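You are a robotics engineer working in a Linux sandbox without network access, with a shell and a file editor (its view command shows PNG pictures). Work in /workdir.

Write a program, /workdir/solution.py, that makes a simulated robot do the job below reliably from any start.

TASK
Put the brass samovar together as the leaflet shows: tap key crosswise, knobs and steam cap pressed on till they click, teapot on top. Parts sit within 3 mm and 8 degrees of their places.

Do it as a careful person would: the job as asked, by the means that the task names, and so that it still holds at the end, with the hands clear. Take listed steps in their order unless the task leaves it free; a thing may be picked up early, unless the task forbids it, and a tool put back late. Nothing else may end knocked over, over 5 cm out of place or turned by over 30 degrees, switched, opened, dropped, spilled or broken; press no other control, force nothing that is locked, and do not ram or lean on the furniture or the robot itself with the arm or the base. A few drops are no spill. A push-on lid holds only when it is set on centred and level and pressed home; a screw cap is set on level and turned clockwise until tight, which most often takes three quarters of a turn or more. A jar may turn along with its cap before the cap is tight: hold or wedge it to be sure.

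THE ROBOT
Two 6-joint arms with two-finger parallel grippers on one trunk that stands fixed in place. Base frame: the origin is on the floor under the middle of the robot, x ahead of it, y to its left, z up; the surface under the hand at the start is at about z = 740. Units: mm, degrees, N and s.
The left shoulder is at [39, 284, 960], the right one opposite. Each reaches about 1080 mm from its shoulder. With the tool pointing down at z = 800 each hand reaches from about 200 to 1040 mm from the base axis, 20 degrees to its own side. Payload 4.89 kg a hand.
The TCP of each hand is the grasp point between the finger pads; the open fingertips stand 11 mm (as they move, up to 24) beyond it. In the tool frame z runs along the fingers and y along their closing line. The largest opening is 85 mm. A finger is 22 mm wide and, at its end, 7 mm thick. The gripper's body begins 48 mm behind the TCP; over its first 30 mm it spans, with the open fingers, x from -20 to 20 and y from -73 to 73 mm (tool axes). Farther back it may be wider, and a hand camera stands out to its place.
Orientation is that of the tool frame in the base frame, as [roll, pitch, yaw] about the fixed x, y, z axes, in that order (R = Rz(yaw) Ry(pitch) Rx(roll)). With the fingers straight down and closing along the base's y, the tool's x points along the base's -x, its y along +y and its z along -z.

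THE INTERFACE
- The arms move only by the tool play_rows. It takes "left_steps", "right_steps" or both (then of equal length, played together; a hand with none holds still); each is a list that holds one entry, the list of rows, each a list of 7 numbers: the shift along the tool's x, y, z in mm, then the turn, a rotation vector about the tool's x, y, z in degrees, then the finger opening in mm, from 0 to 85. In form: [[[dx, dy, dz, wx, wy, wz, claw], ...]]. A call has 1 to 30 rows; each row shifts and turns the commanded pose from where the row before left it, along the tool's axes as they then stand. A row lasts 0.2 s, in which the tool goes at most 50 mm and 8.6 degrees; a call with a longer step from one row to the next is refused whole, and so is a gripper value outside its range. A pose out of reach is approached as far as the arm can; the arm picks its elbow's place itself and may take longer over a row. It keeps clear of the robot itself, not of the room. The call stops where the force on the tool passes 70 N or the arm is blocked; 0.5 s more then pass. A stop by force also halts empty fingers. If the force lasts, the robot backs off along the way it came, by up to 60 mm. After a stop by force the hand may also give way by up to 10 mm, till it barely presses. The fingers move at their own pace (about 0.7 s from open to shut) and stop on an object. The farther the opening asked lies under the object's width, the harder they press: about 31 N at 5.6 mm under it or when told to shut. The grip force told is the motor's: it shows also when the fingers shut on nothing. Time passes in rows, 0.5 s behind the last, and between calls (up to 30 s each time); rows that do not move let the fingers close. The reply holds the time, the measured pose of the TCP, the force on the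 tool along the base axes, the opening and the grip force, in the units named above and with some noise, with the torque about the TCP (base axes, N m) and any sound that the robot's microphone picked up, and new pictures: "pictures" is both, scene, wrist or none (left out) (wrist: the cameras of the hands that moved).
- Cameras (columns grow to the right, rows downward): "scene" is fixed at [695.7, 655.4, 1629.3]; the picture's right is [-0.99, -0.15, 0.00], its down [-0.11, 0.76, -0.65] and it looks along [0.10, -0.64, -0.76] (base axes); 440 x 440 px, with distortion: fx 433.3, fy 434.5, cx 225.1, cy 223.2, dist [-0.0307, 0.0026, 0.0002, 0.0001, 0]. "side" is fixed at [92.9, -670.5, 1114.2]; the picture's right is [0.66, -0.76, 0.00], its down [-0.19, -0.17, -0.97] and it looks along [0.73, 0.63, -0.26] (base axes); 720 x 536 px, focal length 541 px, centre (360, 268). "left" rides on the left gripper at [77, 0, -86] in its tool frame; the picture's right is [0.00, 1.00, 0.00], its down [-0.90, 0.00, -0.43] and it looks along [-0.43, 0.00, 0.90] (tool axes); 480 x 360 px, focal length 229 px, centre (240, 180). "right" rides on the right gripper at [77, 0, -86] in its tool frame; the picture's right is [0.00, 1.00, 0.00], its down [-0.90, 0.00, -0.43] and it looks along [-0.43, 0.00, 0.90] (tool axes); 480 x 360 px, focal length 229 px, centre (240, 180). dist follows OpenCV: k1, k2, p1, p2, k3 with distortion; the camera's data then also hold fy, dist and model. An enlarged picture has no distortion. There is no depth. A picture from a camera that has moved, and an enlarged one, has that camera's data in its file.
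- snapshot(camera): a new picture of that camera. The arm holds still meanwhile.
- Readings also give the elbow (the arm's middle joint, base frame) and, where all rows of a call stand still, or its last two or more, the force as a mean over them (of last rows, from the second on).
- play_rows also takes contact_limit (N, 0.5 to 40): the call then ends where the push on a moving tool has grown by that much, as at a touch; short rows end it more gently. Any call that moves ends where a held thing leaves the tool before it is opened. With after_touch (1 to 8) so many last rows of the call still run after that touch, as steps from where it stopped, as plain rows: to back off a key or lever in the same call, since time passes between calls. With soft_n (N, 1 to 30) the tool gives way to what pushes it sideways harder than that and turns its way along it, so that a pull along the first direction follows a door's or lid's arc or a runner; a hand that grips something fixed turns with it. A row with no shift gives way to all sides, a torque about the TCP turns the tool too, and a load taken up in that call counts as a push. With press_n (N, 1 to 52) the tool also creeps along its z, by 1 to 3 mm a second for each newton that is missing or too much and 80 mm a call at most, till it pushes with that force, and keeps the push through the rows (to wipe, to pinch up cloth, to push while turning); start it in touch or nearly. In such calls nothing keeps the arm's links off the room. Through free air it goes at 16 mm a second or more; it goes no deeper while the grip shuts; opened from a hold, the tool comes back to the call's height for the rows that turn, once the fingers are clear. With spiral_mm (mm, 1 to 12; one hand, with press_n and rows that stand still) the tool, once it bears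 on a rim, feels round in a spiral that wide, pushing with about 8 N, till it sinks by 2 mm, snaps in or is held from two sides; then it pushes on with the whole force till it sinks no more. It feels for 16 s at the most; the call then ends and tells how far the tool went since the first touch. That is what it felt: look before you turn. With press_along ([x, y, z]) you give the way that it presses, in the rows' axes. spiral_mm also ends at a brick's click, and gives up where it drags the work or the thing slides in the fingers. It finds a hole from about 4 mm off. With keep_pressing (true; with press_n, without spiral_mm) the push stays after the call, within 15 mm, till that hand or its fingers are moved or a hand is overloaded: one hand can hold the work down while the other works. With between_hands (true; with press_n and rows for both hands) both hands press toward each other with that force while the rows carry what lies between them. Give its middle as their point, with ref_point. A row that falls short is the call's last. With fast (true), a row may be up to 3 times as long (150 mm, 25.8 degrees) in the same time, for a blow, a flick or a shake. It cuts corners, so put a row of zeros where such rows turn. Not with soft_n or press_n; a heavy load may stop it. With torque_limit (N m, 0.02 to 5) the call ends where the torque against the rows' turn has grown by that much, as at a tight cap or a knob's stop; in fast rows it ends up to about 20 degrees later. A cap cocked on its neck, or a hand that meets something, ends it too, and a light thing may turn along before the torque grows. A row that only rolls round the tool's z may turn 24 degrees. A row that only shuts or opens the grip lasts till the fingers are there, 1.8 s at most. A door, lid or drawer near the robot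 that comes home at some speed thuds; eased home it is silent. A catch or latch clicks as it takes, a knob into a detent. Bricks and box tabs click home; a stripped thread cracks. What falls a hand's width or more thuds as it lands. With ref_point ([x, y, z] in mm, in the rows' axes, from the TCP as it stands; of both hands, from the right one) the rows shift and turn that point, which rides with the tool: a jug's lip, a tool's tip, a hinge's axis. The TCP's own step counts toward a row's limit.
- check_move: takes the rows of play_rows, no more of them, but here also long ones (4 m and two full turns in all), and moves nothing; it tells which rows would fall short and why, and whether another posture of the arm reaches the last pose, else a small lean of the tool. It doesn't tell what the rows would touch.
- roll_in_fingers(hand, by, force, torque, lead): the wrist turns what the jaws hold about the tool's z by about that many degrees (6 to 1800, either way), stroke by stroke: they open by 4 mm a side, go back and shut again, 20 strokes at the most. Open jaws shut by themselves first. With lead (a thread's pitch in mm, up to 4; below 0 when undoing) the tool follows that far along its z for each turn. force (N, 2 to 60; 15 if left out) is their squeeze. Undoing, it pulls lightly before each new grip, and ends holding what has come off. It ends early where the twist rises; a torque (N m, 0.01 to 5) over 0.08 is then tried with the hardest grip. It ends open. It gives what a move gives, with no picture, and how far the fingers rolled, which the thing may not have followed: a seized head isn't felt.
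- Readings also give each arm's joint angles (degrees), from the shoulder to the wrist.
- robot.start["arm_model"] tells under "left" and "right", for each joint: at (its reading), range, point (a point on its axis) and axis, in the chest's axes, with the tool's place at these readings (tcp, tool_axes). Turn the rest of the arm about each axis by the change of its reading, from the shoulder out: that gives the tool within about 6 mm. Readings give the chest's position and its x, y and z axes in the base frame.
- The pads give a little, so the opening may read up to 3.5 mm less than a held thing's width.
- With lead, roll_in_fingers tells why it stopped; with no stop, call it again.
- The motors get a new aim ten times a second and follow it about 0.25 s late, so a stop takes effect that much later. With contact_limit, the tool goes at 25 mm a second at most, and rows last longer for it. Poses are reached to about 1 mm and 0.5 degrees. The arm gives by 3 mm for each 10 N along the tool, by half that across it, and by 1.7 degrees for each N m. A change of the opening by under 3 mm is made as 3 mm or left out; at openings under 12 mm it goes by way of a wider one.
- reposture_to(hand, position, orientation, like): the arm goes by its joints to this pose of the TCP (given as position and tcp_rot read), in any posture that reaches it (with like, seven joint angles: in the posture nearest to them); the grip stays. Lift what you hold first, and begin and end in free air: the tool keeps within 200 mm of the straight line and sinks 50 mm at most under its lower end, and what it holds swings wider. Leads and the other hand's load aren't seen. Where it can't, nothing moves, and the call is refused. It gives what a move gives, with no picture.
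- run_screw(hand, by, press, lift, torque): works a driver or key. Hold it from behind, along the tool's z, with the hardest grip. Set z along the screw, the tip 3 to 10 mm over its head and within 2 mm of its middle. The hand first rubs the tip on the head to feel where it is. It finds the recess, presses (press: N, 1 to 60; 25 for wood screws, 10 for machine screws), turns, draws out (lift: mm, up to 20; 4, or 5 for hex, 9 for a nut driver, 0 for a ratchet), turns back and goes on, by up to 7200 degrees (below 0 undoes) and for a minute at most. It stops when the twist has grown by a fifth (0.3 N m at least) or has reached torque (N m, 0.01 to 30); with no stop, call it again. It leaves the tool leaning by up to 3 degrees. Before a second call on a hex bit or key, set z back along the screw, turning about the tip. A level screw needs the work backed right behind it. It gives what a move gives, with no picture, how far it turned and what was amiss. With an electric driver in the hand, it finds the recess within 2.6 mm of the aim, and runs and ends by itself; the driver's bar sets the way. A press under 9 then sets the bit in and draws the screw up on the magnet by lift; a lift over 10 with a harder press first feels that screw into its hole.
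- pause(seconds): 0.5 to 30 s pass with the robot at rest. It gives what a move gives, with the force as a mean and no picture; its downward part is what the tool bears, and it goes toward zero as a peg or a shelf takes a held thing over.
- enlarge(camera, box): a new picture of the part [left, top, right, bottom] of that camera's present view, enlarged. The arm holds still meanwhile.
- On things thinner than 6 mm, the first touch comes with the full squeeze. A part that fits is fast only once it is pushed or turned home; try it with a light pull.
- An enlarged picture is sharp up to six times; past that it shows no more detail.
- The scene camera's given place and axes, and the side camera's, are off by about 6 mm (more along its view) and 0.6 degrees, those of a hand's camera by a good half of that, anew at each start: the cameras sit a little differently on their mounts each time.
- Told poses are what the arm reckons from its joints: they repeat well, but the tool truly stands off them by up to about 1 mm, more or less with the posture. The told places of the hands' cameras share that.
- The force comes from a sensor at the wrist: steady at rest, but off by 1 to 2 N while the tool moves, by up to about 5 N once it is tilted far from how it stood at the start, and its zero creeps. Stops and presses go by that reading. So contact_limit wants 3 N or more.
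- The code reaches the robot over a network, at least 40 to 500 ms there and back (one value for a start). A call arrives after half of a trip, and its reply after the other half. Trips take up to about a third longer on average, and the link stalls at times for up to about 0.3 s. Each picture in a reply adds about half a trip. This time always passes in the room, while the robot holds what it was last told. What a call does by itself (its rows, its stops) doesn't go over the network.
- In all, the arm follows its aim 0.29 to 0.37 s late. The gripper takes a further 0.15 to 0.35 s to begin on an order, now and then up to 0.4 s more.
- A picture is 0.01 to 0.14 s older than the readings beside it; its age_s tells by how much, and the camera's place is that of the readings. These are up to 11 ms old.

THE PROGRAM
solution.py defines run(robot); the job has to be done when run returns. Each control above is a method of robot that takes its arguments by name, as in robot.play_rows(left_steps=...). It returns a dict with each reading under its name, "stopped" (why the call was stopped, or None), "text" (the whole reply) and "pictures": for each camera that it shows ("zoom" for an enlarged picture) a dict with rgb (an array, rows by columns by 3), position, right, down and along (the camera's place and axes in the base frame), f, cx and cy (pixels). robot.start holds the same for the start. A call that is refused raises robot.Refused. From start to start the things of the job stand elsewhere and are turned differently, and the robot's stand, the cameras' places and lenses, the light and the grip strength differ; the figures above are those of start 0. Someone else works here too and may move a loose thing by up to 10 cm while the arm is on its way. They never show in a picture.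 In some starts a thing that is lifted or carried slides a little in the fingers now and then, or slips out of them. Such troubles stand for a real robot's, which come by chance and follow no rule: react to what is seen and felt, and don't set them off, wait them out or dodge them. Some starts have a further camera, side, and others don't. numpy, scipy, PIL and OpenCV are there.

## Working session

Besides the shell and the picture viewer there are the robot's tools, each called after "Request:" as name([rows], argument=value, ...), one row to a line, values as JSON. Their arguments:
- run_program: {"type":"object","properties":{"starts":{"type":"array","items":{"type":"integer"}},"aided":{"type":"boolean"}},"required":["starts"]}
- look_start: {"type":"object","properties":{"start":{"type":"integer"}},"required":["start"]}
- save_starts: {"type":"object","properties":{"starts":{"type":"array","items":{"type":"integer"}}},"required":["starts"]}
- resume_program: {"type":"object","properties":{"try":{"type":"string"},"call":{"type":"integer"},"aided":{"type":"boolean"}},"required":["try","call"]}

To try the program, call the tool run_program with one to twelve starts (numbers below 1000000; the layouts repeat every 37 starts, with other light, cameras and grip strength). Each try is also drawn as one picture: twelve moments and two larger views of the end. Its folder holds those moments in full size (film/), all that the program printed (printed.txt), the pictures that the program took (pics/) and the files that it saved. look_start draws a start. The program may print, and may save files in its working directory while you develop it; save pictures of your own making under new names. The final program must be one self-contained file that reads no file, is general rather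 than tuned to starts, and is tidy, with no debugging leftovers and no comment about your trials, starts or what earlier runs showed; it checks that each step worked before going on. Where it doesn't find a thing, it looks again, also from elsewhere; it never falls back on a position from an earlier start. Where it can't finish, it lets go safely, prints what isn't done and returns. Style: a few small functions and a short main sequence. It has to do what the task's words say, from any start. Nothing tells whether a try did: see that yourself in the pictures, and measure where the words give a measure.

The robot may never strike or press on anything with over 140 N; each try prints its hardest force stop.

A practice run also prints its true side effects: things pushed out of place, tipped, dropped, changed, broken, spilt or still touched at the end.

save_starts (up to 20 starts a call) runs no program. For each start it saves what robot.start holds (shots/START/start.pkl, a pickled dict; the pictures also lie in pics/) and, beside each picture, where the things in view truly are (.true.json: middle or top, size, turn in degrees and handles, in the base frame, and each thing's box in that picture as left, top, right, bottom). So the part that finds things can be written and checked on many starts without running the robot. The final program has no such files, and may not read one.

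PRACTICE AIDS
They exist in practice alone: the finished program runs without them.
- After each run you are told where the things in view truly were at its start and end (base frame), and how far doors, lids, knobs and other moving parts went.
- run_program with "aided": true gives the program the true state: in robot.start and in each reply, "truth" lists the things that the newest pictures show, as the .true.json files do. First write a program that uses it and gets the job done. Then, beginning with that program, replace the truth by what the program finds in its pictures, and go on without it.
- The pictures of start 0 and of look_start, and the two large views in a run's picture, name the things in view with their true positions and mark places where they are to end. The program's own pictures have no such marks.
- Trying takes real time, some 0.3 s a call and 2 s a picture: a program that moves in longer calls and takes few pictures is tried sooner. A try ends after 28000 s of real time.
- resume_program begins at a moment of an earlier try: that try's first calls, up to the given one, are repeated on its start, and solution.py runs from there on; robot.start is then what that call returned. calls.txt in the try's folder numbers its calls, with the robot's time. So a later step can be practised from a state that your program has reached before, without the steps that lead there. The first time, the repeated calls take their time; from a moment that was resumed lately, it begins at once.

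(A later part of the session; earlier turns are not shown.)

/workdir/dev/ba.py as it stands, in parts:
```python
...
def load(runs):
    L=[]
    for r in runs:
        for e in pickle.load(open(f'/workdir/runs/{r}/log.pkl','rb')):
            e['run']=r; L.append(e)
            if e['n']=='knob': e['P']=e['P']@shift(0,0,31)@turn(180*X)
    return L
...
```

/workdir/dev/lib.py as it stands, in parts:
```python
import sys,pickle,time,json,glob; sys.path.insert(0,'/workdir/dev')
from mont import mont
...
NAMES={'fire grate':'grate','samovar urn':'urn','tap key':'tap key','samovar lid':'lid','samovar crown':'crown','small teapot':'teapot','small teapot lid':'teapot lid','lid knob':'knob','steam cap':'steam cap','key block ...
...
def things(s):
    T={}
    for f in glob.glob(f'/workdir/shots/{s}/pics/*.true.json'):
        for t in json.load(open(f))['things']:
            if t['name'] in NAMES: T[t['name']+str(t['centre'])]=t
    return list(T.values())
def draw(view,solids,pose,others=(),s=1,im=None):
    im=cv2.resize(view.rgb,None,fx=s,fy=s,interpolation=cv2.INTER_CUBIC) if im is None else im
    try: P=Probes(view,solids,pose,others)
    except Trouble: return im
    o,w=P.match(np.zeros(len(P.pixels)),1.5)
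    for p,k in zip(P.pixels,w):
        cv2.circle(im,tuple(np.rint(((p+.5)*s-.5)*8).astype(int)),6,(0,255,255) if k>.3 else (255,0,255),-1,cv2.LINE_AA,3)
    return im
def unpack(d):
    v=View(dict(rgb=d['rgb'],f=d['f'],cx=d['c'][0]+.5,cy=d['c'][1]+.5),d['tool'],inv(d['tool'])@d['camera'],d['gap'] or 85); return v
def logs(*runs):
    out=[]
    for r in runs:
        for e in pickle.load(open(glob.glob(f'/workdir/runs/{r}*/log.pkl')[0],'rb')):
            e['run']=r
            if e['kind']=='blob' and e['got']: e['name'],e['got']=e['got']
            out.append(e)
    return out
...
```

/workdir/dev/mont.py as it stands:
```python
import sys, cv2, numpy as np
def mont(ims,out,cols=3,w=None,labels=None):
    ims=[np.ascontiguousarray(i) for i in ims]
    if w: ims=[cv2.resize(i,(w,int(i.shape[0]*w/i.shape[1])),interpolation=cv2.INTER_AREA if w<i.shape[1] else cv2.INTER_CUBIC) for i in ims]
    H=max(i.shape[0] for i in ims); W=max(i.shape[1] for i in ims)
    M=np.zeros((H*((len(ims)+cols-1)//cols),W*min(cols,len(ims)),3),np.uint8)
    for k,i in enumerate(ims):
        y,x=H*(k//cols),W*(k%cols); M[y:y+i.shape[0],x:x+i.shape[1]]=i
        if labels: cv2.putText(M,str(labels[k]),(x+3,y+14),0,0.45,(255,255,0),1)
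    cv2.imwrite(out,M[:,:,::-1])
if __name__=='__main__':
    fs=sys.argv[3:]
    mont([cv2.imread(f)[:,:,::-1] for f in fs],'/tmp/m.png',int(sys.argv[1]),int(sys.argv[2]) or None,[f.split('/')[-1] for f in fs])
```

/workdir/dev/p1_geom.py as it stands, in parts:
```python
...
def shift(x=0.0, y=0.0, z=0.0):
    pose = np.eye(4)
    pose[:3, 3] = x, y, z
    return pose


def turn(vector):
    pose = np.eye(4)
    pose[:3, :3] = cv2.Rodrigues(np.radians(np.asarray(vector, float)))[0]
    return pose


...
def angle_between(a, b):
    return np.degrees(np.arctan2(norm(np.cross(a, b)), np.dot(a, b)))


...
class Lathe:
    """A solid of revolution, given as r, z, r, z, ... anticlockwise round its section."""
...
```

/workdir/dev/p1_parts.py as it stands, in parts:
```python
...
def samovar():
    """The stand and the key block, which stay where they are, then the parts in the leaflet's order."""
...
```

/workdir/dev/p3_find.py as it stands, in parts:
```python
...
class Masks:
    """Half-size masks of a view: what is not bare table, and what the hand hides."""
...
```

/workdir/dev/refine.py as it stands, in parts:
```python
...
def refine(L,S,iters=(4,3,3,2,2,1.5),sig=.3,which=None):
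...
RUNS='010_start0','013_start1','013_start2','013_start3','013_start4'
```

```bash
cd /workdir && ls runs; ls shots | head -50; cat runs/013_start4/dbg.txt | cut -c1-220 | head -150
```

```text
001_start0
003_start0
004_start0
005_start0
006_start14
006_start19
006_start4
006_start9
007_start0
008_start0
009_start0
010_start0
011_start0
012_start0
013_start1
013_start2
013_start3
013_start4
014_start3
015_start3
016_start3
017_start3
018_start3
019_start1
020_start0
0
1
10
11
12
13
14
15
16
17
18
19
2
3
4
5
6
7
8
9
   12 #7 SCAN left [ 720.2  340.3 1089.2] missing 12
   12 #9   blob [653.1 326.3] ('key block', '[654.9 329.8 752.9]', 'tilt 0 yaw -90') 0.96 0.44 0.10 0.10 0.09 0.34
   12 #10   blob [820.7  94. ] ('stand', '[820.5  99.8 767.1]', 'tilt 0 yaw -90') 0.78 0.36 0.37 0.33 0.37 0.33 0.37
   12 #11   blob [895.  308.8] ('urn', '[841.4 343.7 823.4]', 'tilt 0 yaw 179') 0.84 0.73 0.63 0.31 0.47
   12 #12   blob [635.2 482.4] ('teapot lid', '[634.9 482.2 755.4]', 'tilt 0 yaw -90') 0.90 0.32
   12 #13   blob [626.  133.1] ('right knob', '[625.4 131.4 750.8]', 'tilt 90 yaw 173') 0.72 0.73 0.20 0.41 0.22 0.37
   12 #14   blob [763.7 510.2] ('tap key', '[758.7 503.5 767.4]', 'tilt 0 yaw 38') 0.64 0.64 0.28 0.50 0.31 0.24
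   12 #15   blob [617.1 -47.1] None 
   12 #16   blob [ 875.2 -164.3] None 
   12 #17   blob [925.4  16.4] ('grate', '[936.1   6.5 754.7]', 'tilt 0 yaw -90') 0.75
   12 #18   blob [783.  -13.6] ('left knob', '[778.3 -20.1 750.8]', 'tilt 90 yaw 144') 0.74 0.74 0.31 0.24 0.25 0.27
   12 #19   blob [551.9 172.1] None 
   12 #20   blob [552.  205.1] None 
   12 #21   blob [552.  238.2] None 
   12 #22   blob [552.1 271.2] None 
   26 #23 SCAN left [ 719.8   90.7 1089.9] missing 4
   26 #25   blob [1121.   -56.1] None 
   26 #26   blob [ 847.2 -331.7] ('teapot', '[ 834.6 -310.   773. ]', 'tilt 0 yaw 79') 0.65 0.57 0.57
   26 #27   blob [617.  -36.6] ('steam cap', '[615.9 -38.2 748.5]', 'tilt 90 yaw -86') 0.78 0.64 0.78 0.28
   26 #28   blob [1086.3 -414.8] None 
   26 #29   blob [ 865.8 -141.4] ('lid', '[ 879.4 -142.1  752.1]', 'tilt 0 yaw 16') 0.65 0.67 0.66 0.67 0.59 0.67
   26 #30   blob [ 649.1 -301.9] None 
   26 #31   blob [551.4 -20.6] None 
   26 #32   blob [551.5  12.5] None 
   26 #33   blob [551.6  45.6] None 
   26 #34   blob [551.6  78.7] None 
   26 #35   blob [551.7 111.7] None 
   26 #36   blob [551.7 144.8] None 
   26 #37   blob [551.8 177.8] None 
   26 #38   blob [551.8 210.9] None 
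   39 #40 SCAN right [ 720.3 -340.  1089.1] missing 1
   39 #42   blob [1125.  -355.7] None 
   39 #43   blob [ 646.5 -269.1] ('crown', '[ 648.1 -270.5  756.2]', 'tilt 0 yaw -90') 0.86
   42 #44 SCAN right [ 720.2  -89.8 1089.4] missing 0
   42 #45 PLAN grate left w 12 SEAT az-30 tilt20 q6 -13 sp30 -> az-30 tilt20 q6 -17 sp56 0.1s
   52 #48   look table grate sup 0.69 0.69 d [-0.5 -0.3 -0.1] [0. 0. 0.] at [935.6   6.2 739.6] 
   58 #50     lower z 777.2 to go [-0.  -0.7 -0.6] F [-0.5  0.1 -0.2] gap 26.0  
   64 #54   look hand  grate sup 0.65 0.65 d [ 0.1 -0.5 -0.1] [ 0.2 -0.1 -0.1] at [819.6  99.8 813.5] 
   64 #55   look seat  stand sup 0.70 0.70 d [-0.7 -0.   0.3] [ 0.  0. -0.] at [819.9  99.8 739.9] 
   72 #57     lower z 807.3 to go [-0.2 -0.2 -8.9] F [ 0.1 -0.7  0. ] gap 12.0 touch 
   75 #60   look put   grate sup 0.62 0.62 d [ 0.3 -0.  -0.3] [0.1 0.1 0. ] at [820.2  99.8 769.7] 
   75 #60 PLAN urn left w 44.8 SEAT az-71 tilt10 q6 -76 sp61 -> az20 tilt10 q6 35 sp52 0.2s
   79 #62   look table urn sup 0.78 0.78 d [-0.3  0.2  0.3] [ 0.  0. -0.] at [840.8 315.1 739.7] 
   85 #64     lower z 903.4 to go [-0.7  0.5 -0.7] F [-0.1  0.1  0.2] gap 58.4  
   90 #67     move z 1007.4 to go [ -13.5 -128.   -26.1] F [-0.3  0.1 -0.7] gap 20.4 STOP stopped in row 7 (left hand): the held thing left the tool; the commanded pose is now the measured one 
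   90 #67 DO put_back
   95 #70 SCAN left [ 831.7  227.4 1062.5] missing 1
   95 #72   blob [571.7  22.4] None 
   95 #73   blob [730.1 257.3] None 
   95 #74   blob [ 909.5 -678. ] None 
   95 #75   blob [1166.6  -15.6] None 
   95 #76   blob [1217.4  -50.7] None 
   95 #77   blob [698.8 157.9] None 
   95 #78   blob [708.7 151.2] None 
   95 #79   blob [1119.1   -1.1] None 
   95 #80   blob [ 976.6 -577.1] None 
   95 #81   blob [690.8 166.6] None 
   95 #82   blob [1098.3    7.7] None 
   95 #83   blob [720.8 146.7] None 
   95 #84   blob [ 990.5 -536.6] None 
   95 #85   blob [ 930.4 -570.3] None 
   95 #85 TROUBLE in move : the left arm stopped in row 7 (left hand): the held thing left the tool; the commanded pose is now the measured one
  102 #86 SCAN left [ 719.7  340.  1090.4] missing 1
  102 #88   blob [748.3 235.3] None 0.19 0.19 0.18
  102 #89   blob [1071.9 -164.1] None 
  102 #90   blob [552.9 660.8] None 
  102 #91   blob [551.7 203.2] None 
  102 #92   blob [551.8 236.2] None 
  102 #93   blob [551.9 269.3] None 
  102 #94   blob [552.  302.4] None 
  102 #95   blob [552.1 335.4] None 
  102 #96   blob [552.2 368.5] None 
  102 #97   blob [552.2 401.6] None 
  102 #98   blob [552.3 434.7] None 
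  102 #99   blob [552.4 467.9] None 
  102 #100   blob [552.5 501. ] None 
  102 #101   blob [552.6 534.1] None 
  109 #102 SCAN left [ 719.8   89.7 1089.8] missing 1
  109 #104   blob [1121.5  -56.7] None 
  109 #105   blob [753.  263.1] None 0.18 0.18 0.18
  109 #106   blob [1084.8 -413.8] None 
  109 #107   blob [553.  331.7] None 
  109 #108   blob [551.9 -55.9] None 
  109 #109   blob [552.  -22.9] None 
  109 #110   blob [552.1  10.1] None 
  109 #111   blob [552.2  43.1] None 
  109 #112   blob [552.3  76.1] None 
  109 #113   blob [552.4 109.2] None 
  109 #114   blob [552.5 142.2] None 
  109 #115   blob [552.5 175.3] None 
  109 #116   blob [552.6 208.4] None 
  109 #117   blob [552.7 241.5] None 
  121 #119 SCAN right [ 719.7 -340.6 1089. ] missing 1
  121 #121   blob [1124.3 -356.3] None 
  121 #122   blob [1130.8 -204.6] None 
  121 #123   blob [1131.2 -288.3] None 
  121 #124   blob [1194.  -559.9] None 
  121 #125   blob [ 544.3 -127. ] None 
  121 #126   blob [ 544.2 -335.4] None 
  121 #127   blob [544.4 -36.6] None 
  121 #128   blob [ 544.1 -453.6] None 
  121 #129   blob [ 544.1 -405. ] None 
  121 #130   blob [ 544.2 -287. ] None 
  121 #131   blob [ 544.3 -181.2] None 
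  121 #132   blob [1177.2 -400.1] None 
  121 #133   blob [549.3  19.7] None 
  121 #134   blob [ 544.2 -232.6] None 
  128 #135 SCAN right [ 720.3  -90.5 1089.4] missing 1
  128 #137   blob [1126.4  -43.5] None 
  128 #138   blob [1127.4 -226.6] None 
  128 #139   blob [758.  283.3] None 0.16 0.15 0.15
  128 #140   blob [1126.9 -132.4] None 
  128 #141   blob [ 545.2 -376.8] None 
  128 #142   blob [ 545.3 -243. ] None 
  128 #143   blob [ 962.4 -631.8] None 
  128 #144   blob [ 545.2 -319. ] None 
  128 #145   blob [1179.     1.7] None 
  128 #146   blob [ 545.3 -191.4] None 
  128 #147   blob [1080.  -566.9] None 
  128 #148   blob [ 547.6 -432.7] None 
  128 #149   blob [ 545.3 -130.7] None 
  128 #150   blob [545.4 -82.2] None 
  141 #152 SCAN left [ 799.7  220.  1060.2] missing 1
  141 #154   blob [735.3 245.8] None 
  141 #155   blob [1102.2  -43.4] None 
  141 #156   blob [1135.8  -14.9] None 
  141 #157   blob [1210.8    2.1] None 
  141 #158   blob [1184.9   -0.9] None 
  141 #159   blob [730.5 354.2] None 
  141 #160   blob [1068.6  -72. ] None 
  141 #161   blob [1065.  -121.8] None 
  141 #162   blob [1058.1 -137.4] None 
  141 #163   blob [728.1 339.8] None 
  141 #164   blob [725.9 151.8] None 
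  141 #165   blob [ 562.3 -307.4] None 
  141 #166   blob [ 552.9 -273.6] None 
  141 #167   blob [ 530.7 -168.3] None 
  148 #168 SCAN left [ 639.6  449.9 1030.5] missing 1
  148 #170   blob [745.8 202.7] None 
  148 #171   blob [726.  123.8] None 
  148 #172   blob [737.6 101.9] None 
  148 #173   blob [738.3 321.8] None 
  148 #174   blob [726.8 351.5] None 
  148 #175   blob [832.7 183.5] None 
  148 #176   blob [847.1 175.8] None 
  148 #177   blob [766.4 277.6] None 
  148 #178   blob [861.9 163.8] None 
  148 #179   blob [754.1 294.3] None 
  148 #180   blob [823.3 193.7] None 
  148 #181   blob [856.9 173.1] None 
```

```bash
cd /workdir/dev && cat > /tmp/rk.py <<'E'
import sys; sys.path.insert(0,'/workdir/dev')
from refine import *
P={p.name:p for p in samovar()}
L=[e for e in logs(*RUNS) if e.get('name')=='tap key' and e['kind'].strip() in('table','hand','blob')]
print(len(L))
def bow(x, z): return Lathe(3.8, 0, 5, -2.1, 7.2, -2.1, 8.5, 0, 7.2, 2.1, 5, 2.1, 3.8, 0, frame=shift(x, 0, z) @ turn(90 * X))
S=[Lathe(0, 0, 4, 0, 4.9, 2.5, 4.9, 20.5, 8.5, 20.5, 8.5, 23.5, 2.3, 24, 2.3, 38, 0, 38),bow(-9, 35.5), bow(9, 35.5), bow(0, 46.6)]
S=refine(L,S)
ims=[]
for e in L[:12]:
    im=draw(e['v'],S,e['got']); cv2.putText(im,e['run']+e['kind'],(3,20),0,.6,(255,255,0),2); cv2.imwrite('/tmp/k%02d.png'%len(ims),im[...,::-1]); ims.append('/tmp/k%02d.png'%len(ims))
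    Q=e['got']; print(e['run'],e['kind'],Q[:3,3],'tilt %.1f'%angle_between(Q[:3,2],Z),'x up %.2f'%Q[2,0])
E
OMP_NUM_THREADS=1 python /tmp/rk.py; python mont.py 4 400 /tmp/k0*.png /tmp/k1*.png
```

```text
17
0.837 0.826 0.832 0.796 0.803 0.772 
 0 [ 0. -0. -0.] 0.0,0.0 3.5,-0.3 4.9,2.4 4.8,21.2 8.4,20.6 8.5,23.8 2.6,25.5 2.2,37.5 -0.0,37.9

 1 [-9.   0.  35.8] 3.7,-0.1 4.9,-2.1 7.3,-2.1 8.5,-0.0 7.3,2.1 4.9,2.1 3.7,-0.0

 2 [ 9.   0.  35.8] 3.7,-0.1 4.9,-2.1 7.3,-2.1 8.5,-0.0 7.3,2.1 4.9,2.1 3.7,-0.0

 3 [-0.   0.  46.9] 3.7,-0.1 4.9,-2.1 7.3,-2.1 8.5,-0.0 7.3,2.1 4.9,2.1 3.7,-0.0
010_start0 blob [962.43  37.73 739.79] tilt 0.0 x up 0.00
010_start0 table [961.41  39.27 740.77] tilt 0.0 x up 0.00
010_start0 hand  [799.66 219.97 757.52] tilt 0.5 x up 0.01
010_start0 table [800.2  220.4  740.59] tilt 0.0 x up -0.00
010_start0 hand  [779.45 -50.15 857.99] tilt 0.6 x up 0.01
013_start1 blob [747.25 216.18 752.84] tilt 100.8 x up 0.14
013_start1 table [747.51 215.38 751.45] tilt 99.2 x up -0.20
013_start1 hand  [781.26 -49.61 857.32] tilt 1.1 x up 0.01
013_start2 blob [799.76 419.48 739.79] tilt 0.0 x up -0.00
013_start2 table [799.16 419.14 740.  ] tilt 0.0 x up -0.00
013_start2 hand  [780.12 -49.28 858.67] tilt 0.7 x up 0.01
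013_start3 blob [707.21 107.36 739.72] tilt 0.0 x up -0.00
```

View /tmp/m.png

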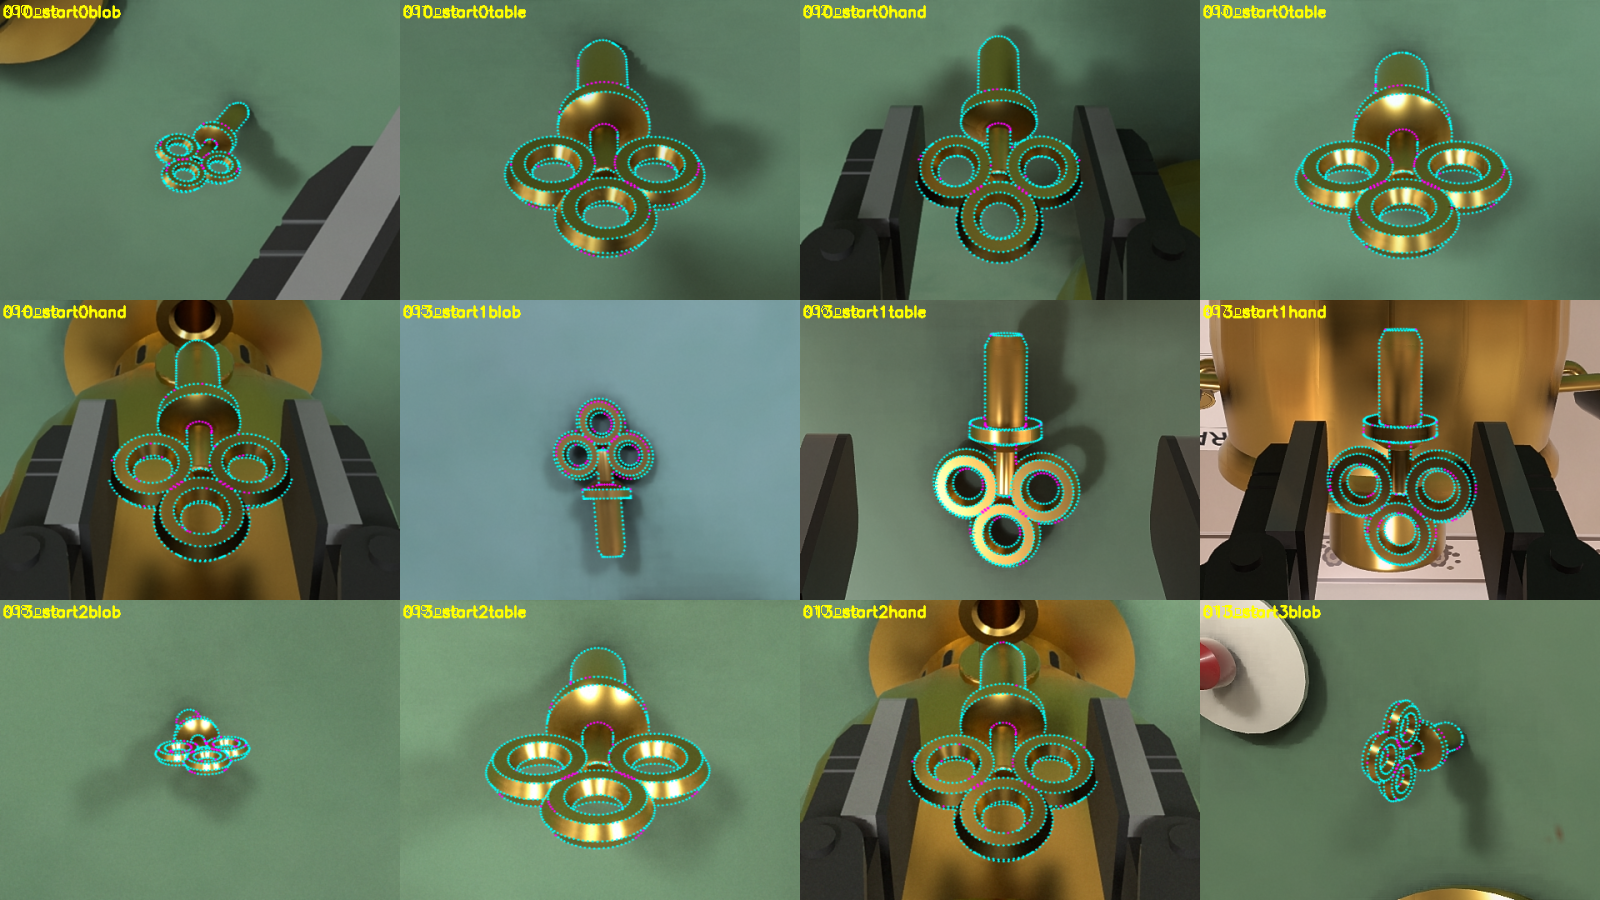

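```bash
cd /workdir/dev && cat > /tmp/lay.py <<'E'
import sys; sys.path.insert(0,'/workdir/dev')
from lib import *
for s in range(20):
    T=things(s); seen={}
    print(s,' | '.join('%s %d,%d,%d%s'%(NAMES[t['name']].replace('teapot','tp').replace('steam ','').replace('key ','').replace('tap ',''),*t['centre'],' t%d'%t['tilt'] if t['tilt']>3 else '') for t in sorted(T,key=lambda t:t['name'])))
E
OMP_NUM_THREADS=1 python /tmp/lay.py; python - <<'E'
import json
d=json.load(open('/workdir/shots/1/pics/000_scene.true.json'))
print([ (t['name'],t['centre']) for t in d['things']]); print(d['things'][0]); print([k for k in d])
E
```

```text
0 grate 833,65,755 | block 705,180,753 | knob 812,-151,751 t90 | knob 746,-268,751 t90 | crown 789,-356,756 | lid 943,-240,753 | stand 870,-50,767 | urn 908,328,824 | tp 949,-401,773 | tp lid 735,313,755 | cap 668,-45,748 t90 | key 961,39,768
1 grate 759,-9,755 | block 796,241,753 | knob 747,-77,751 t90 | knob 993,15,751 t90 | crown 714,-331,756 | lid 856,-213,753 | stand 870,-50,767 | urn 1021,175,824 | tp 853,-467,773 | tp lid 669,349,755 | cap 755,-150,748 t90 | key 720,216,748 t99
2 grate 719,-3,755 | block 705,180,753 | knob 827,-370,751 t90 | knob 700,-363,751 t90 | crown 766,-459,756 | lid 803,-242,753 | stand 870,-50,767 | urn 953,237,824 | tp 917,-508,773 | tp lid 707,295,755 | cap 948,-161,748 t90 | key 799,419,768
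3 grate 830,561,755 | block 655,330,753 | knob 716,-97,751 t90 | knob 647,-78,751 t90 | crown 732,-269,756 | lid 832,-47,753 | urn 888,298,824 | tp 897,-347,773 | tp lid 680,41,755 | cap 816,-147,748 t90 | key 707,107,768
4 grate 935,6,755 | block 655,330,753 | knob 625,131,751 t90 | knob 778,-20,751 t90 | crown 649,-271,756 | lid 878,-141,753 | stand 820,100,767 | urn 841,343,824 | tp 834,-311,773 | tp lid 635,482,755 | cap 616,-38,748 t90 | key 759,503,768
5 grate 734,396,755 | block 705,180,753 | knob 697,-238,751 t90 | knob 661,-90,751 t90 | crown 814,-170,756 | lid 922,-354,753 | urn 917,248,824 | tp 748,-442,773 | tp lid 735,260,755 | cap 959,-152,748 t90 | key 745,-21,768
6 grate 959,85,755 | block 655,230,753 | knob 639,-149,751 t90 | knob 848,110,751 t90 | crown 673,-299,756 | lid 767,-161,753 | stand 820,0,767 | urn 937,312,824 | tp 819,-412,773 | tp lid 722,120,755 | cap 713,-32,748 t90 | key 657,342,768
7 grate 676,-41,755 | block 655,230,753 | knob 622,-158,751 t90 | knob 705,-365,751 t90 | crown 711,-260,756 | lid 861,-203,753 | stand 820,0,767 | urn 919,334,824 | tp 857,-352,773 | tp lid 705,56,755 | cap 646,145,748 t90 | key 991,22,768
8 grate 690,-8,755 | block 655,280,753 | knob 654,-136,751 t90 | knob 728,-317,751 t90 | crown 669,-230,756 | lid 832,-113,753 | stand 820,50,767 | urn 900,363,824 | tp 857,-404,773 | tp lid 673,446,755 | cap 705,-86,748 t90 | key 843,179,768
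9 grate 597,-155,755 | block 655,230,753 | knob 897,-301,751 t90 | knob 757,-170,751 t90 | crown 687,-372,756 | lid 891,-162,753 | stand 820,0,767 | urn 842,352,824 | tp 854,-479,773 | tp lid 697,136,755 | cap 679,-93,748 t90 | key 948,41,768
10 grate 664,61,755 | block 655,230,753 | knob 676,-224,751 t90 | knob 694,-47,751 t90 | crown 660,-397,756 | lid 852,-210,753 | stand 820,0,767 | urn 861,295,824 | tp 847,-407,773 | tp lid 736,462,755 | cap 688,-288,748 t90 | key 940,-23,768
11 grate 969,58,755 | block 655,280,753 | knob 890,152,751 t90 | knob 619,21,751 t90 | crown 686,-212,756 | lid 852,-111,753 | urn 976,382,824 | tp 871,-311,773 | tp lid 709,358,755 | cap 682,-422,748 t90 | key 626,141,768
12 grate 736,79,755 | block 705,230,753 | knob 666,-276,751 t90 | knob 810,-214,751 t90 | crown 811,-316,756 | lid 966,-172,753 | urn 936,269,824 | tp 982,-397,773 | tp lid 749,386,755 | cap 814,-126,748 t90 | key 846,96,768
13 grate 627,7,755 | block 655,230,753 | knob 757,-151,751 t90 | knob 933,-246,751 t90 | crown 667,-371,756 | lid 877,-143,753 | stand 820,0,767 | urn 1014,242,824 | tp 879,-449,773 | tp lid 735,184,755 | cap 781,-93,748 t90 | key 717,48,768
14 grate 979,143,755 | block 655,280,753 | knob 703,84,751 t90 | knob 645,-30,751 t90 | crown 662,-281,756 | lid 851,-138,753 | urn 879,377,824 | tp 799,-322,773 | tp lid 721,149,755 | cap 660,-127,748 t90 | key 694,35,768
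15 grate 712,-155,755 | block 705,130,753 | knob 775,-48,751 t90 | knob 721,-56,751 t90 | crown 756,-420,756 | lid 966,-241,753 | urn 1095,129,824 | tp 955,-430,773 | tp lid 690,32,755 | cap 789,-224,748 t90 | key 891,110,768
16 grate 742,225,755 | block 655,330,753 | knob 911,29,751 t90 | knob 812,245,751 t90 | crown 666,-304,756 | lid 791,-149,753 | urn 988,414,824 | tp 782,-332,773 | tp lid 642,145,755 | cap 645,-125,748 t90 | key 936,196,768
17 grate 706,-124,755 | block 655,180,753 | knob 982,-22,751 t90 | knob 717,-209,751 t90 | crown 716,-390,756 | lid 904,-213,753 | stand 820,-50,767 | urn 983,238,824 | tp 897,-474,773 | tp lid 797,113,755 | cap 657,-306,748 t90 | key 619,364,768
18 grate 642,97,755 | block 655,230,753 | knob 726,-153,751 t90 | knob 935,-299,751 t90 | crown 778,-352,756 | lid 845,-171,753 | stand 820,0,767 | urn 890,315,824 | tp 840,-493,773 | tp lid 710,435,755 | cap 987,-263,748 t90 | key 790,146,768
19 grate 722,26,755 | block 724,168,753 | knob 950,93,751 t90 | knob 704,-159,751 t90 | crown 828,-434,756 | lid 839,-182,753 | stand 870,0,767 | urn 913,377,824 | tp 974,-465,773 | tp lid 841,174,755 | cap 957,-246,748 t90 | key 719,80,748 t101
[('fire grate', [759.0, -9.0, 755.0]), ('samovar urn', [1021.0, 175.0, 824.0]), ('tap key', [720.0, 216.0, 748.0]), ('samovar lid', [856.0, -213.0, 753.0]), ('samovar crown', [714.0, -331.0, 756.0]), ('small teapot', [853.0, -467.0, 773.0]), ('small teapot lid', [669.0, 349.0, 755.0]), ('lid knob', [747.0, -77.0, 751.0]), ('lid knob', [993.0, 15.0, 751.0]), ('steam cap', [755.0, -150.0, 748.0]), ('samovar stand', [870.0, -50.0, 767.0]), ('key block', [796.0, 241.0, 753.0])]
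{'name': 'fire grate', 'centre': [759.0, -9.0, 755.0], 'size': [58.0, 58.0, 30.0], 'yaw': -71.0, 'tilt': 0, 'foot_top_z': [740.0, 770.0], 'box': [228, 245, 247, 263]}
['time_s', 'things']
```

```bash
cd /workdir && ls runs/018_start3 runs/019_start1; cat runs/018_start3/printed.txt | cut -c1-160 | head -50; cat runs/019_start1/printed.txt | cut -c1-160 | head -70; grep -n "press \|lower\|TROUBLE\|DO " runs/013_start2/dbg.txt | sed -n '20,75p' | cut -c1-140
```

```text
runs/018_start3:
calls.txt
dbg.txt
film
film.png
pics
printed.txt
solution.py

runs/019_start1:
calls.txt
dbg.txt
film
film.png
pics
printed.txt
solution.py
209:  438 #281     press z 947.9 to go [ 0.2  0.2 -4.1] F [ 1.1  3.5 10. ] gap 22.1  
210:  440 #282     press z 947.7 to go [ 0.2  0.4 -6.1] F [ 1.1  3.6 13.2] gap 22.1  
211:  441 #283     press z 947.0 to go [ 0.3  0.6 -7.6] F [ 0.1  2.5 16.6] gap 22.1  ['heard: snap']
212:  443 #284     press z 947.1 to go [ 0.1  0.4 -1.6] F [0.5 2.1 7.1] gap 22.1  
215:  462 #290     lower z 767.7 to go [ 0.  -0.8  0.6] F [0.3 0.3 0.8] gap 31.7  
217:  469 #293 DO put_back
220:  475 #298 TROUBLE in move : the right arm stopped in row 12 (right hand): the held thing left the tool; the commanded pose is now the m
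223:  498 #303     lower z 768.5 to go [ 1.   0.8 -0.1] F [-0.5 -0.  -0.9] gap 31.2  
225:  517 #310     lower z 763.0 to go [ 0.2  0.9 -9.5] F [-1.  -1.  -1.8] gap 16.9 touch 
228:  538 #317     lower z 771.3 to go [-0.9 -0.6  0.2] F [0.7 1.4 1.9] gap 30.7  
231:  553 #324     lower z 947.6 to go [-1.4 -1.  -9.2] F [0.7 1.6 3. ] gap 16.9 touch 
232:  555 #325     press z 947.5 to go [ 0.  -0.1 -2.1] F [0.8 1.5 5.2] gap 16.9  
233:  556 #326     press z 947.5 to go [ 0.  -0.2 -4.3] F [0.4 1.4 8.2] gap 16.9  
234:  558 #327     press z 947.4 to go [ 0.1 -0.1 -6.4] F [ 0.6  1.7 12.9] gap 16.9  
235:  560 #328     press z 947.4 to go [ 0.4  0.2 -8.6] F [ 1.2  2.8 16.4] gap 16.9  
236:  561 #329     press z 947.3 to go [  0.4   0.3 -10.7] F [ 0.5  1.4 19.5] gap 16.9  
237:  563 #330     press z 947.1 to go [ -0.    0.2 -12.7] F [ 0.8  1.4 22.1] gap 16.9  
238:  564 #331     press z 944.8 to go [ -0.6   0.1 -12.6] F [ 0.7  1.5 22.1] gap 16.9  
239:  566 #332     press z 943.6 to go [ -0.5   0.1 -13.6] F [ 0.7  2.4 23.2] gap 16.9  
240:  567 #333     press z 941.8 to go [ -0.4   0.  -14. ] F [ 0.9  1.2 23.5] gap 16.9  
241:  569 #334     press z 942.1 to go [-0.1  0.4 -3.1] F [0.5 2.4 8.5] gap 16.9  
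243:  574 #337 DO press_home
244:  581 #340     lower z 964.8 to go [-0.1  0.5 -4.9] F [0.2 1.6 4. ] gap 0.0 touch 
245:  583 #341     press z 964.7 to go [ 0.   0.  -2.1] F [0.  1.5 5.4] gap 0.0  
246:  584 #342     press z 964.5 to go [-0.1 -0.1 -4.1] F [-0.1  1.4  8.2] gap 0.0  
247:  586 #343     press z 964.3 to go [-0.3 -0.4 -6.1] F [-0.2  1.3 11.2] gap 0.0  
248:  588 #344     press z 964.0 to go [-0.3  0.1 -8. ] F [ 0.4  2.  14.5] gap 0.0  
249:  589 #345     press z 963.9 to go [ -0.4   0.  -10.1] F [ 0.1  1.3 17.7] gap 0.0  
250:  591 #346     press z 964.1 to go [  0.2  -0.4 -12.5] F [ 0.5  1.2 20.2] gap 0.0  
251:  592 #347     press z 962.9 to go [  0.   -0.3 -13.5] F [-0.1  1.3 22.9] gap 0.0  
252:  594 #348     press z 962.7 to go [ -0.3  -0.1 -15.5] F [ 0.2  1.5 25.9] gap 0.0  
253:  595 #349     press z 962.6 to go [ -0.3  -0.7 -17.6] F [ 0.3  1.  29. ] gap 0.0  
254:  597 #350     press z 962.5 to go [ -0.4  -0.7 -19.7] F [ 0.5  1.5 32.3] gap 0.0  
255:  598 #351     press z 962.4 to go [ -0.2  -0.7 -21.8] F [ 0.6  1.6 35.7] gap 0.0  
256:  600 #352     press z 962.4 to go [ -1.1  -0.7 -24. ] F [ 1.3  2.  38. ] gap 0.0  
257:  601 #353     press z 962.5 to go [ -0.6  -1.  -26.3] F [ 1.5  1.  41.1] gap 0.0  
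258:  603 #354     press z 962.4 to go [ -0.9  -1.  -28.4] F [ 1.8  1.  43.9] gap 0.0  
259:  604 #355     press z 962.2 to go [ -1.8  -1.2 -30.4] F [ 2.2  1.7 48.1] gap 0.0  
260:  606 #356     press z 962.1 to go [ -1.7  -0.9 -32.5] F [ 2.3  2.  51.2] gap 0.0  
261:  608 #357     press z 962.0 to go [ -2.1  -1.1 -34.6] F [ 2.6  1.4 54.1] gap 0.0  
262:  609 #358     press z 964.0 to go [-0.1 -0.1 -8.9] F [ 0.2  1.6 17.4] gap 0.0  
265:  624 #363     lower z 950.9 to go [0.3 0.3 0. ] F [0.5 1.5 2.4] gap 30.7  
268:  637 #370     lower z 950.9 to go [ 0.6 -0.2 -9.1] F [-0.2  1.8  3.3] gap 16.9 touch 
269:  639 #371     press z 950.9 to go [ 0.   0.  -2.2] F [-0.   1.7  5.6] gap 16.9  
270:  640 #372     press z 950.8 to go [ 0.1  0.  -4.3] F [-0.2  1.6  8.6] gap 16.9  
271:  642 #373     press z 950.8 to go [ 0.1 -0.1 -6.5] F [-0.5  1.3 12.8] gap 16.9  
272:  643 #374     press z 950.7 to go [ 0.2  0.2 -8.6] F [ 0.1  2.4 15.7] gap 16.9  
273:  645 #375     press z 950.7 to go [  0.    0.4 -10.8] F [-0.4  1.1 18.8] gap 16.9  
274:  646 #376     press z 950.6 to go [ -0.4   0.4 -12.9] F [-0.2  1.1 21.5] gap 16.9  
275:  648 #377     press z 950.3 to go [ -0.5   0.5 -14.8] F [ 0.6  1.3 24.4] gap 16.9  
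276:  650 #378     press z 945.9 to go [ -0.5   0.2 -12.6] F [ 0.6  0.8 22.1] gap 16.9  
277:  651 #379     press z 946.1 to go [-0.5  0.2 -2.7] F [0.2 1.4 8.4] gap 16.9  
279:  656 #382 DO press_home
280:  663 #385     lower z 964.6 to go [-0.7  0.5 -4.7] F [0.  1.6 3.7] gap 0.0 touch 
281:  665 #386     press z 964.4 to go [ 0.  0. -2.] F [0.2 1.5 5.6] gap 0.0  
282:  666 #387     press z 964.2 to go [ 0.1  0.  -4. ] F [0.3 1.4 8.8] gap 0.0  
```

```bash
cd /workdir && tail -32 runs/019_start1/solution.py; cut -c1-150 runs/019_start1/dbg.txt | head -70
```

```text
        need = np.ptp(pixels, axis=0) / 2 + self.lens["f"] * margin / max(local[:, 2].mean(), 30)
        half = centre * np.clip((need / centre).max(), 1 / 6, 1)
        middle = np.clip((pixels.min(0) + pixels.max(0)) / 2, half, 2 * centre - half)
        box = np.rint([*middle - half, *middle + half]).astype(int).tolist()
        return View(self.robot.enlarge(camera=self.side, box=box)["pictures"]["zoom"], self.pose, self.mount, self.gap)

    def calibrate(self):
        """Find how the camera truly sits on the hand, from a picture of the finger pads."""
        self.grip(50)
        faces = pad_faces(self.gap)
        view = self.zoom(apply(self.pose, skin(faces, 99)), 6)
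        view.hand = [], self.pose
        pose, support = fit([view], faces, self.pose, np.array([3, 3, 3, 0.35, 0.35, 0.35]), view.camera)
        if support < 0.55:
            raise Trouble(f"the {self.side} camera does not show the finger pads clearly")
        self.mount = inv(pose) @ view.camera

np.set_printoptions(precision=2, suppress=True, linewidth=200)
def run(robot):
    f = open('dbg.txt', 'w')
    arm = Arm.__new__(Arm); arm.robot, arm.side, arm.snapped = robot, 'left', False
    arm.read(robot.pause(seconds=0.5)); arm.aim, arm.opening = arm.pose, 31.0
    def note():
        r = robot.pause(seconds=0.5); arm.read(r); return arm.force, np.array(r['left_torque'])
    arm.straight(shift(z=785 - arm.aim[2, 3]) @ arm.aim); f0, t0 = note()
    for _ in range(16):
        arm.play([shift(z=-1.5) @ arm.aim] * 2); F, T = note()
        print(arm.pose[:3, 3], F - f0, (T - t0) * 1000, file=f)
        if norm(F - f0) > 8: break
    print(arm.pose, file=f)
    robot.snapshot(camera='scene'); robot.snapshot(camera='left')
    f.close()
[706.5 135.1 784. ] [-0.14 -0.1   0.24] [ 10. -10. -10.]
[706.5 135.1 782. ] [-0.86  0.07  0.06] [-10. -70. 100.]
[706.6 135.  781. ] [-0.94  0.7   0.34] [-10. -80. 130.]
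[706.5 134.9 778.8] [-0.53  0.15  0.43] [ 40. -60.  50.]
[706.5 135.2 778. ] [-0.31  0.32 -0.12] [-70. -10.  50.]
[706.4 135.1 776.3] [ 0.24  0.81 -0.07] [-80.  40. -30.]
[706.6 134.9 775.1] [-0.17  0.56  0.04] [-40. -10.  40.]
[707.4 135.5 773. ] [-0.08  0.36  0.53] [ 90. -60.   0.]
[707.3 135.5 772. ] [-0.55  0.25  0.06] [  0. -20.  20.]
[707.4 135.7 770.3] [-0.5  -0.12 -0.35] [ 120. -140.   60.]
[707.4 135.7 769.6] [-0.78 -0.77  0.86] [ 50. -80. -10.]
[707.2 135.8 768.9] [0.33 0.35 3.79] [ 250. -210.  -50.]
[707.5 135.7 768. ] [-2.37 -1.04  7.03] [ 490. -470.   80.]
[707.5 135.8 767.2] [-3.08 -1.08  9.09] [ 650. -590.  130.]
[[ -0.27  -0.87  -0.42 707.5 ]
 [ -0.45   0.5   -0.74 135.8 ]
 [  0.85  -0.01  -0.52 767.2 ]
 [  0.     0.     0.     1.  ]]
```

```bash
cd /workdir && sed -n '/^np.set_printoptions/,$p' runs/018_start3/solution.py; cut -c1-150 runs/018_start3/dbg.txt | head -70
```

```text
np.set_printoptions(precision=1, suppress=True, linewidth=200)
def run(robot):
    f = open('dbg.txt', 'w')
    arm = Arm.__new__(Arm); arm.robot, arm.side, arm.snapped = robot, 'left', False
    arm.read(robot.pause(seconds=0.5)); arm.aim, arm.opening = arm.pose, 0.0
    def truth():
        r = robot.snapshot(camera='left')
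        out = []
        for t in r['truth']['things'] if isinstance(r['truth'], dict) else r['truth']:
            if t['name'] in ('steam cap', 'samovar lid'): out.append((t['name'][-3:], t['centre'], t['tilt'], t.get('foot_top_z')))
        return out
    def note(s=''): print(s, apply(arm.pose, [11, 0, finger_tip(0)]), arm.force - rest, arm.snapped, truth(), file=f, flush=True)
    at = lambda d: shift(868.7 + d, 99.5, 942.5) @ aimed(0, 20) @ shift(x=-11, z=-finger_tip(0))
    arm.straight(shift(z=25) @ arm.aim); arm.straight(shift(z=25) @ at(0))
    for d in (-1.0, -0.3, 0.4, 1.1):
        arm.straight(shift(z=6) @ at(d)); rest = arm.force
        arm.lower(shift(z=-5) @ at(d), 99); note('touch %.1f' % d)
        start = arm.pose
        for _ in range(25):
            if arm.snapped or (arm.force - rest)[2] > 40 or arm.pose[2, 3] < start[2, 3] - 4: break
            arm.play([shift(*0.6 * (start - arm.pose)[:2, 3], -2.2) @ arm.aim] * 3); note('press')
        arm.straight(shift(z=6) @ at(d)); note('up')
        if arm.snapped: break
    f.close()
touch -1.0 [868.4  99.6 941.8] [0.1 0.3 1.2] False [('lid', [821.0, 100.0, 918.0], 0, [905.0, 932.0]), ('cap', [869.0, 100.0, 929.0], 0, [916.0, 942.0
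press [868.4  99.6 941.7] [0.1 0.3 3.6] False [('lid', [821.0, 100.0, 918.0], 0, [905.0, 932.0]), ('cap', [869.0, 100.0, 929.0], 0, [916.0, 942.0])]
press [868.5  99.6 941.5] [-0.1  0.4  6.7] False [('lid', [821.0, 100.0, 918.0], 0, [905.0, 932.0]), ('cap', [869.0, 99.0, 929.0], 0, [916.0, 942.0])]
press [868.7  99.5 941.4] [-0.3  0.5  9.8] False [('lid', [821.0, 100.0, 918.0], 0, [905.0, 932.0]), ('cap', [869.0, 99.0, 929.0], 0, [916.0, 942.0])]
press [868.5  99.6 941.3] [ 0.6  0.4 13.8] False [('lid', [821.0, 100.0, 918.0], 0, [905.0, 932.0]), ('cap', [869.0, 99.0, 929.0], 1, [916.0, 942.0])]
press [868.9  99.4 941.2] [ 0.   0.7 17.2] False [('lid', [821.0, 100.0, 919.0], 0, [905.0, 932.0]), ('cap', [869.0, 99.0, 929.0], 0, [916.0, 942.0])]
press [868.6  99.4 941.2] [ 0.7  0.4 20.1] False [('lid', [821.0, 100.0, 919.0], 0, [905.0, 932.0]), ('cap', [869.0, 99.0, 929.0], 1, [916.0, 942.0])]
press [868.9  99.  940.3] [ 0.7  0.4 22.2] False [('lid', [823.0, 100.0, 919.0], 1, [904.0, 934.0]), ('cap', [870.0, 99.0, 928.0], 4, [915.0, 942.0])]
press [869.1  99.4 940.6] [ 0.7 -0.4 24.5] False [('lid', [823.0, 100.0, 919.0], 1, [904.0, 934.0]), ('cap', [870.0, 99.0, 928.0], 4, [915.0, 942.0])]
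press [869.   99.2 940.2] [ 1.   0.1 27.4] True [('lid', [821.0, 100.0, 919.0], 0, [905.0, 932.0]), ('cap', [869.0, 99.0, 928.0], 0, [915.0, 941.0])]
up [867.3  99.6 948.2] [ 0.2  0.1 -0.1] True [('lid', [821.0, 100.0, 918.0], 0, [905.0, 932.0]), ('cap', [869.0, 99.0, 928.0], 0, [915.0, 941.0])]
```

```bash
cd /workdir/dev && cat > /tmp/hm.py <<'E'
import sys; sys.path.insert(0,'/workdir/dev')
from lib import *
L=[e for e in logs('013_start2','013_start4') if e['kind']=='scan']
out=[]
for e in (L[0],L[3],[e for e in L if e['view']['gap']<40][0]):
    v=unpack(e['view']); m=Masks(v,e['green'])
    im=cv2.resize(v.rgb,None,fx=1.5,fy=1.5); h=cv2.resize(m.hand.astype(np.uint8),im.shape[1::-1],interpolation=0)
    cv2.drawContours(im,cv2.findContours(h,cv2.RETR_LIST,cv2.CHAIN_APPROX_NONE)[0],-1,(255,0,255),1)
    cv2.imwrite('/tmp/h%d.png'%len(out),im[...,::-1]); out.append(1)
E
OMP_NUM_THREADS=1 python /tmp/hm.py; python mont.py 3 640 /tmp/h0.png /tmp/h1.png /tmp/h2.png
```

```text
(no output)
```

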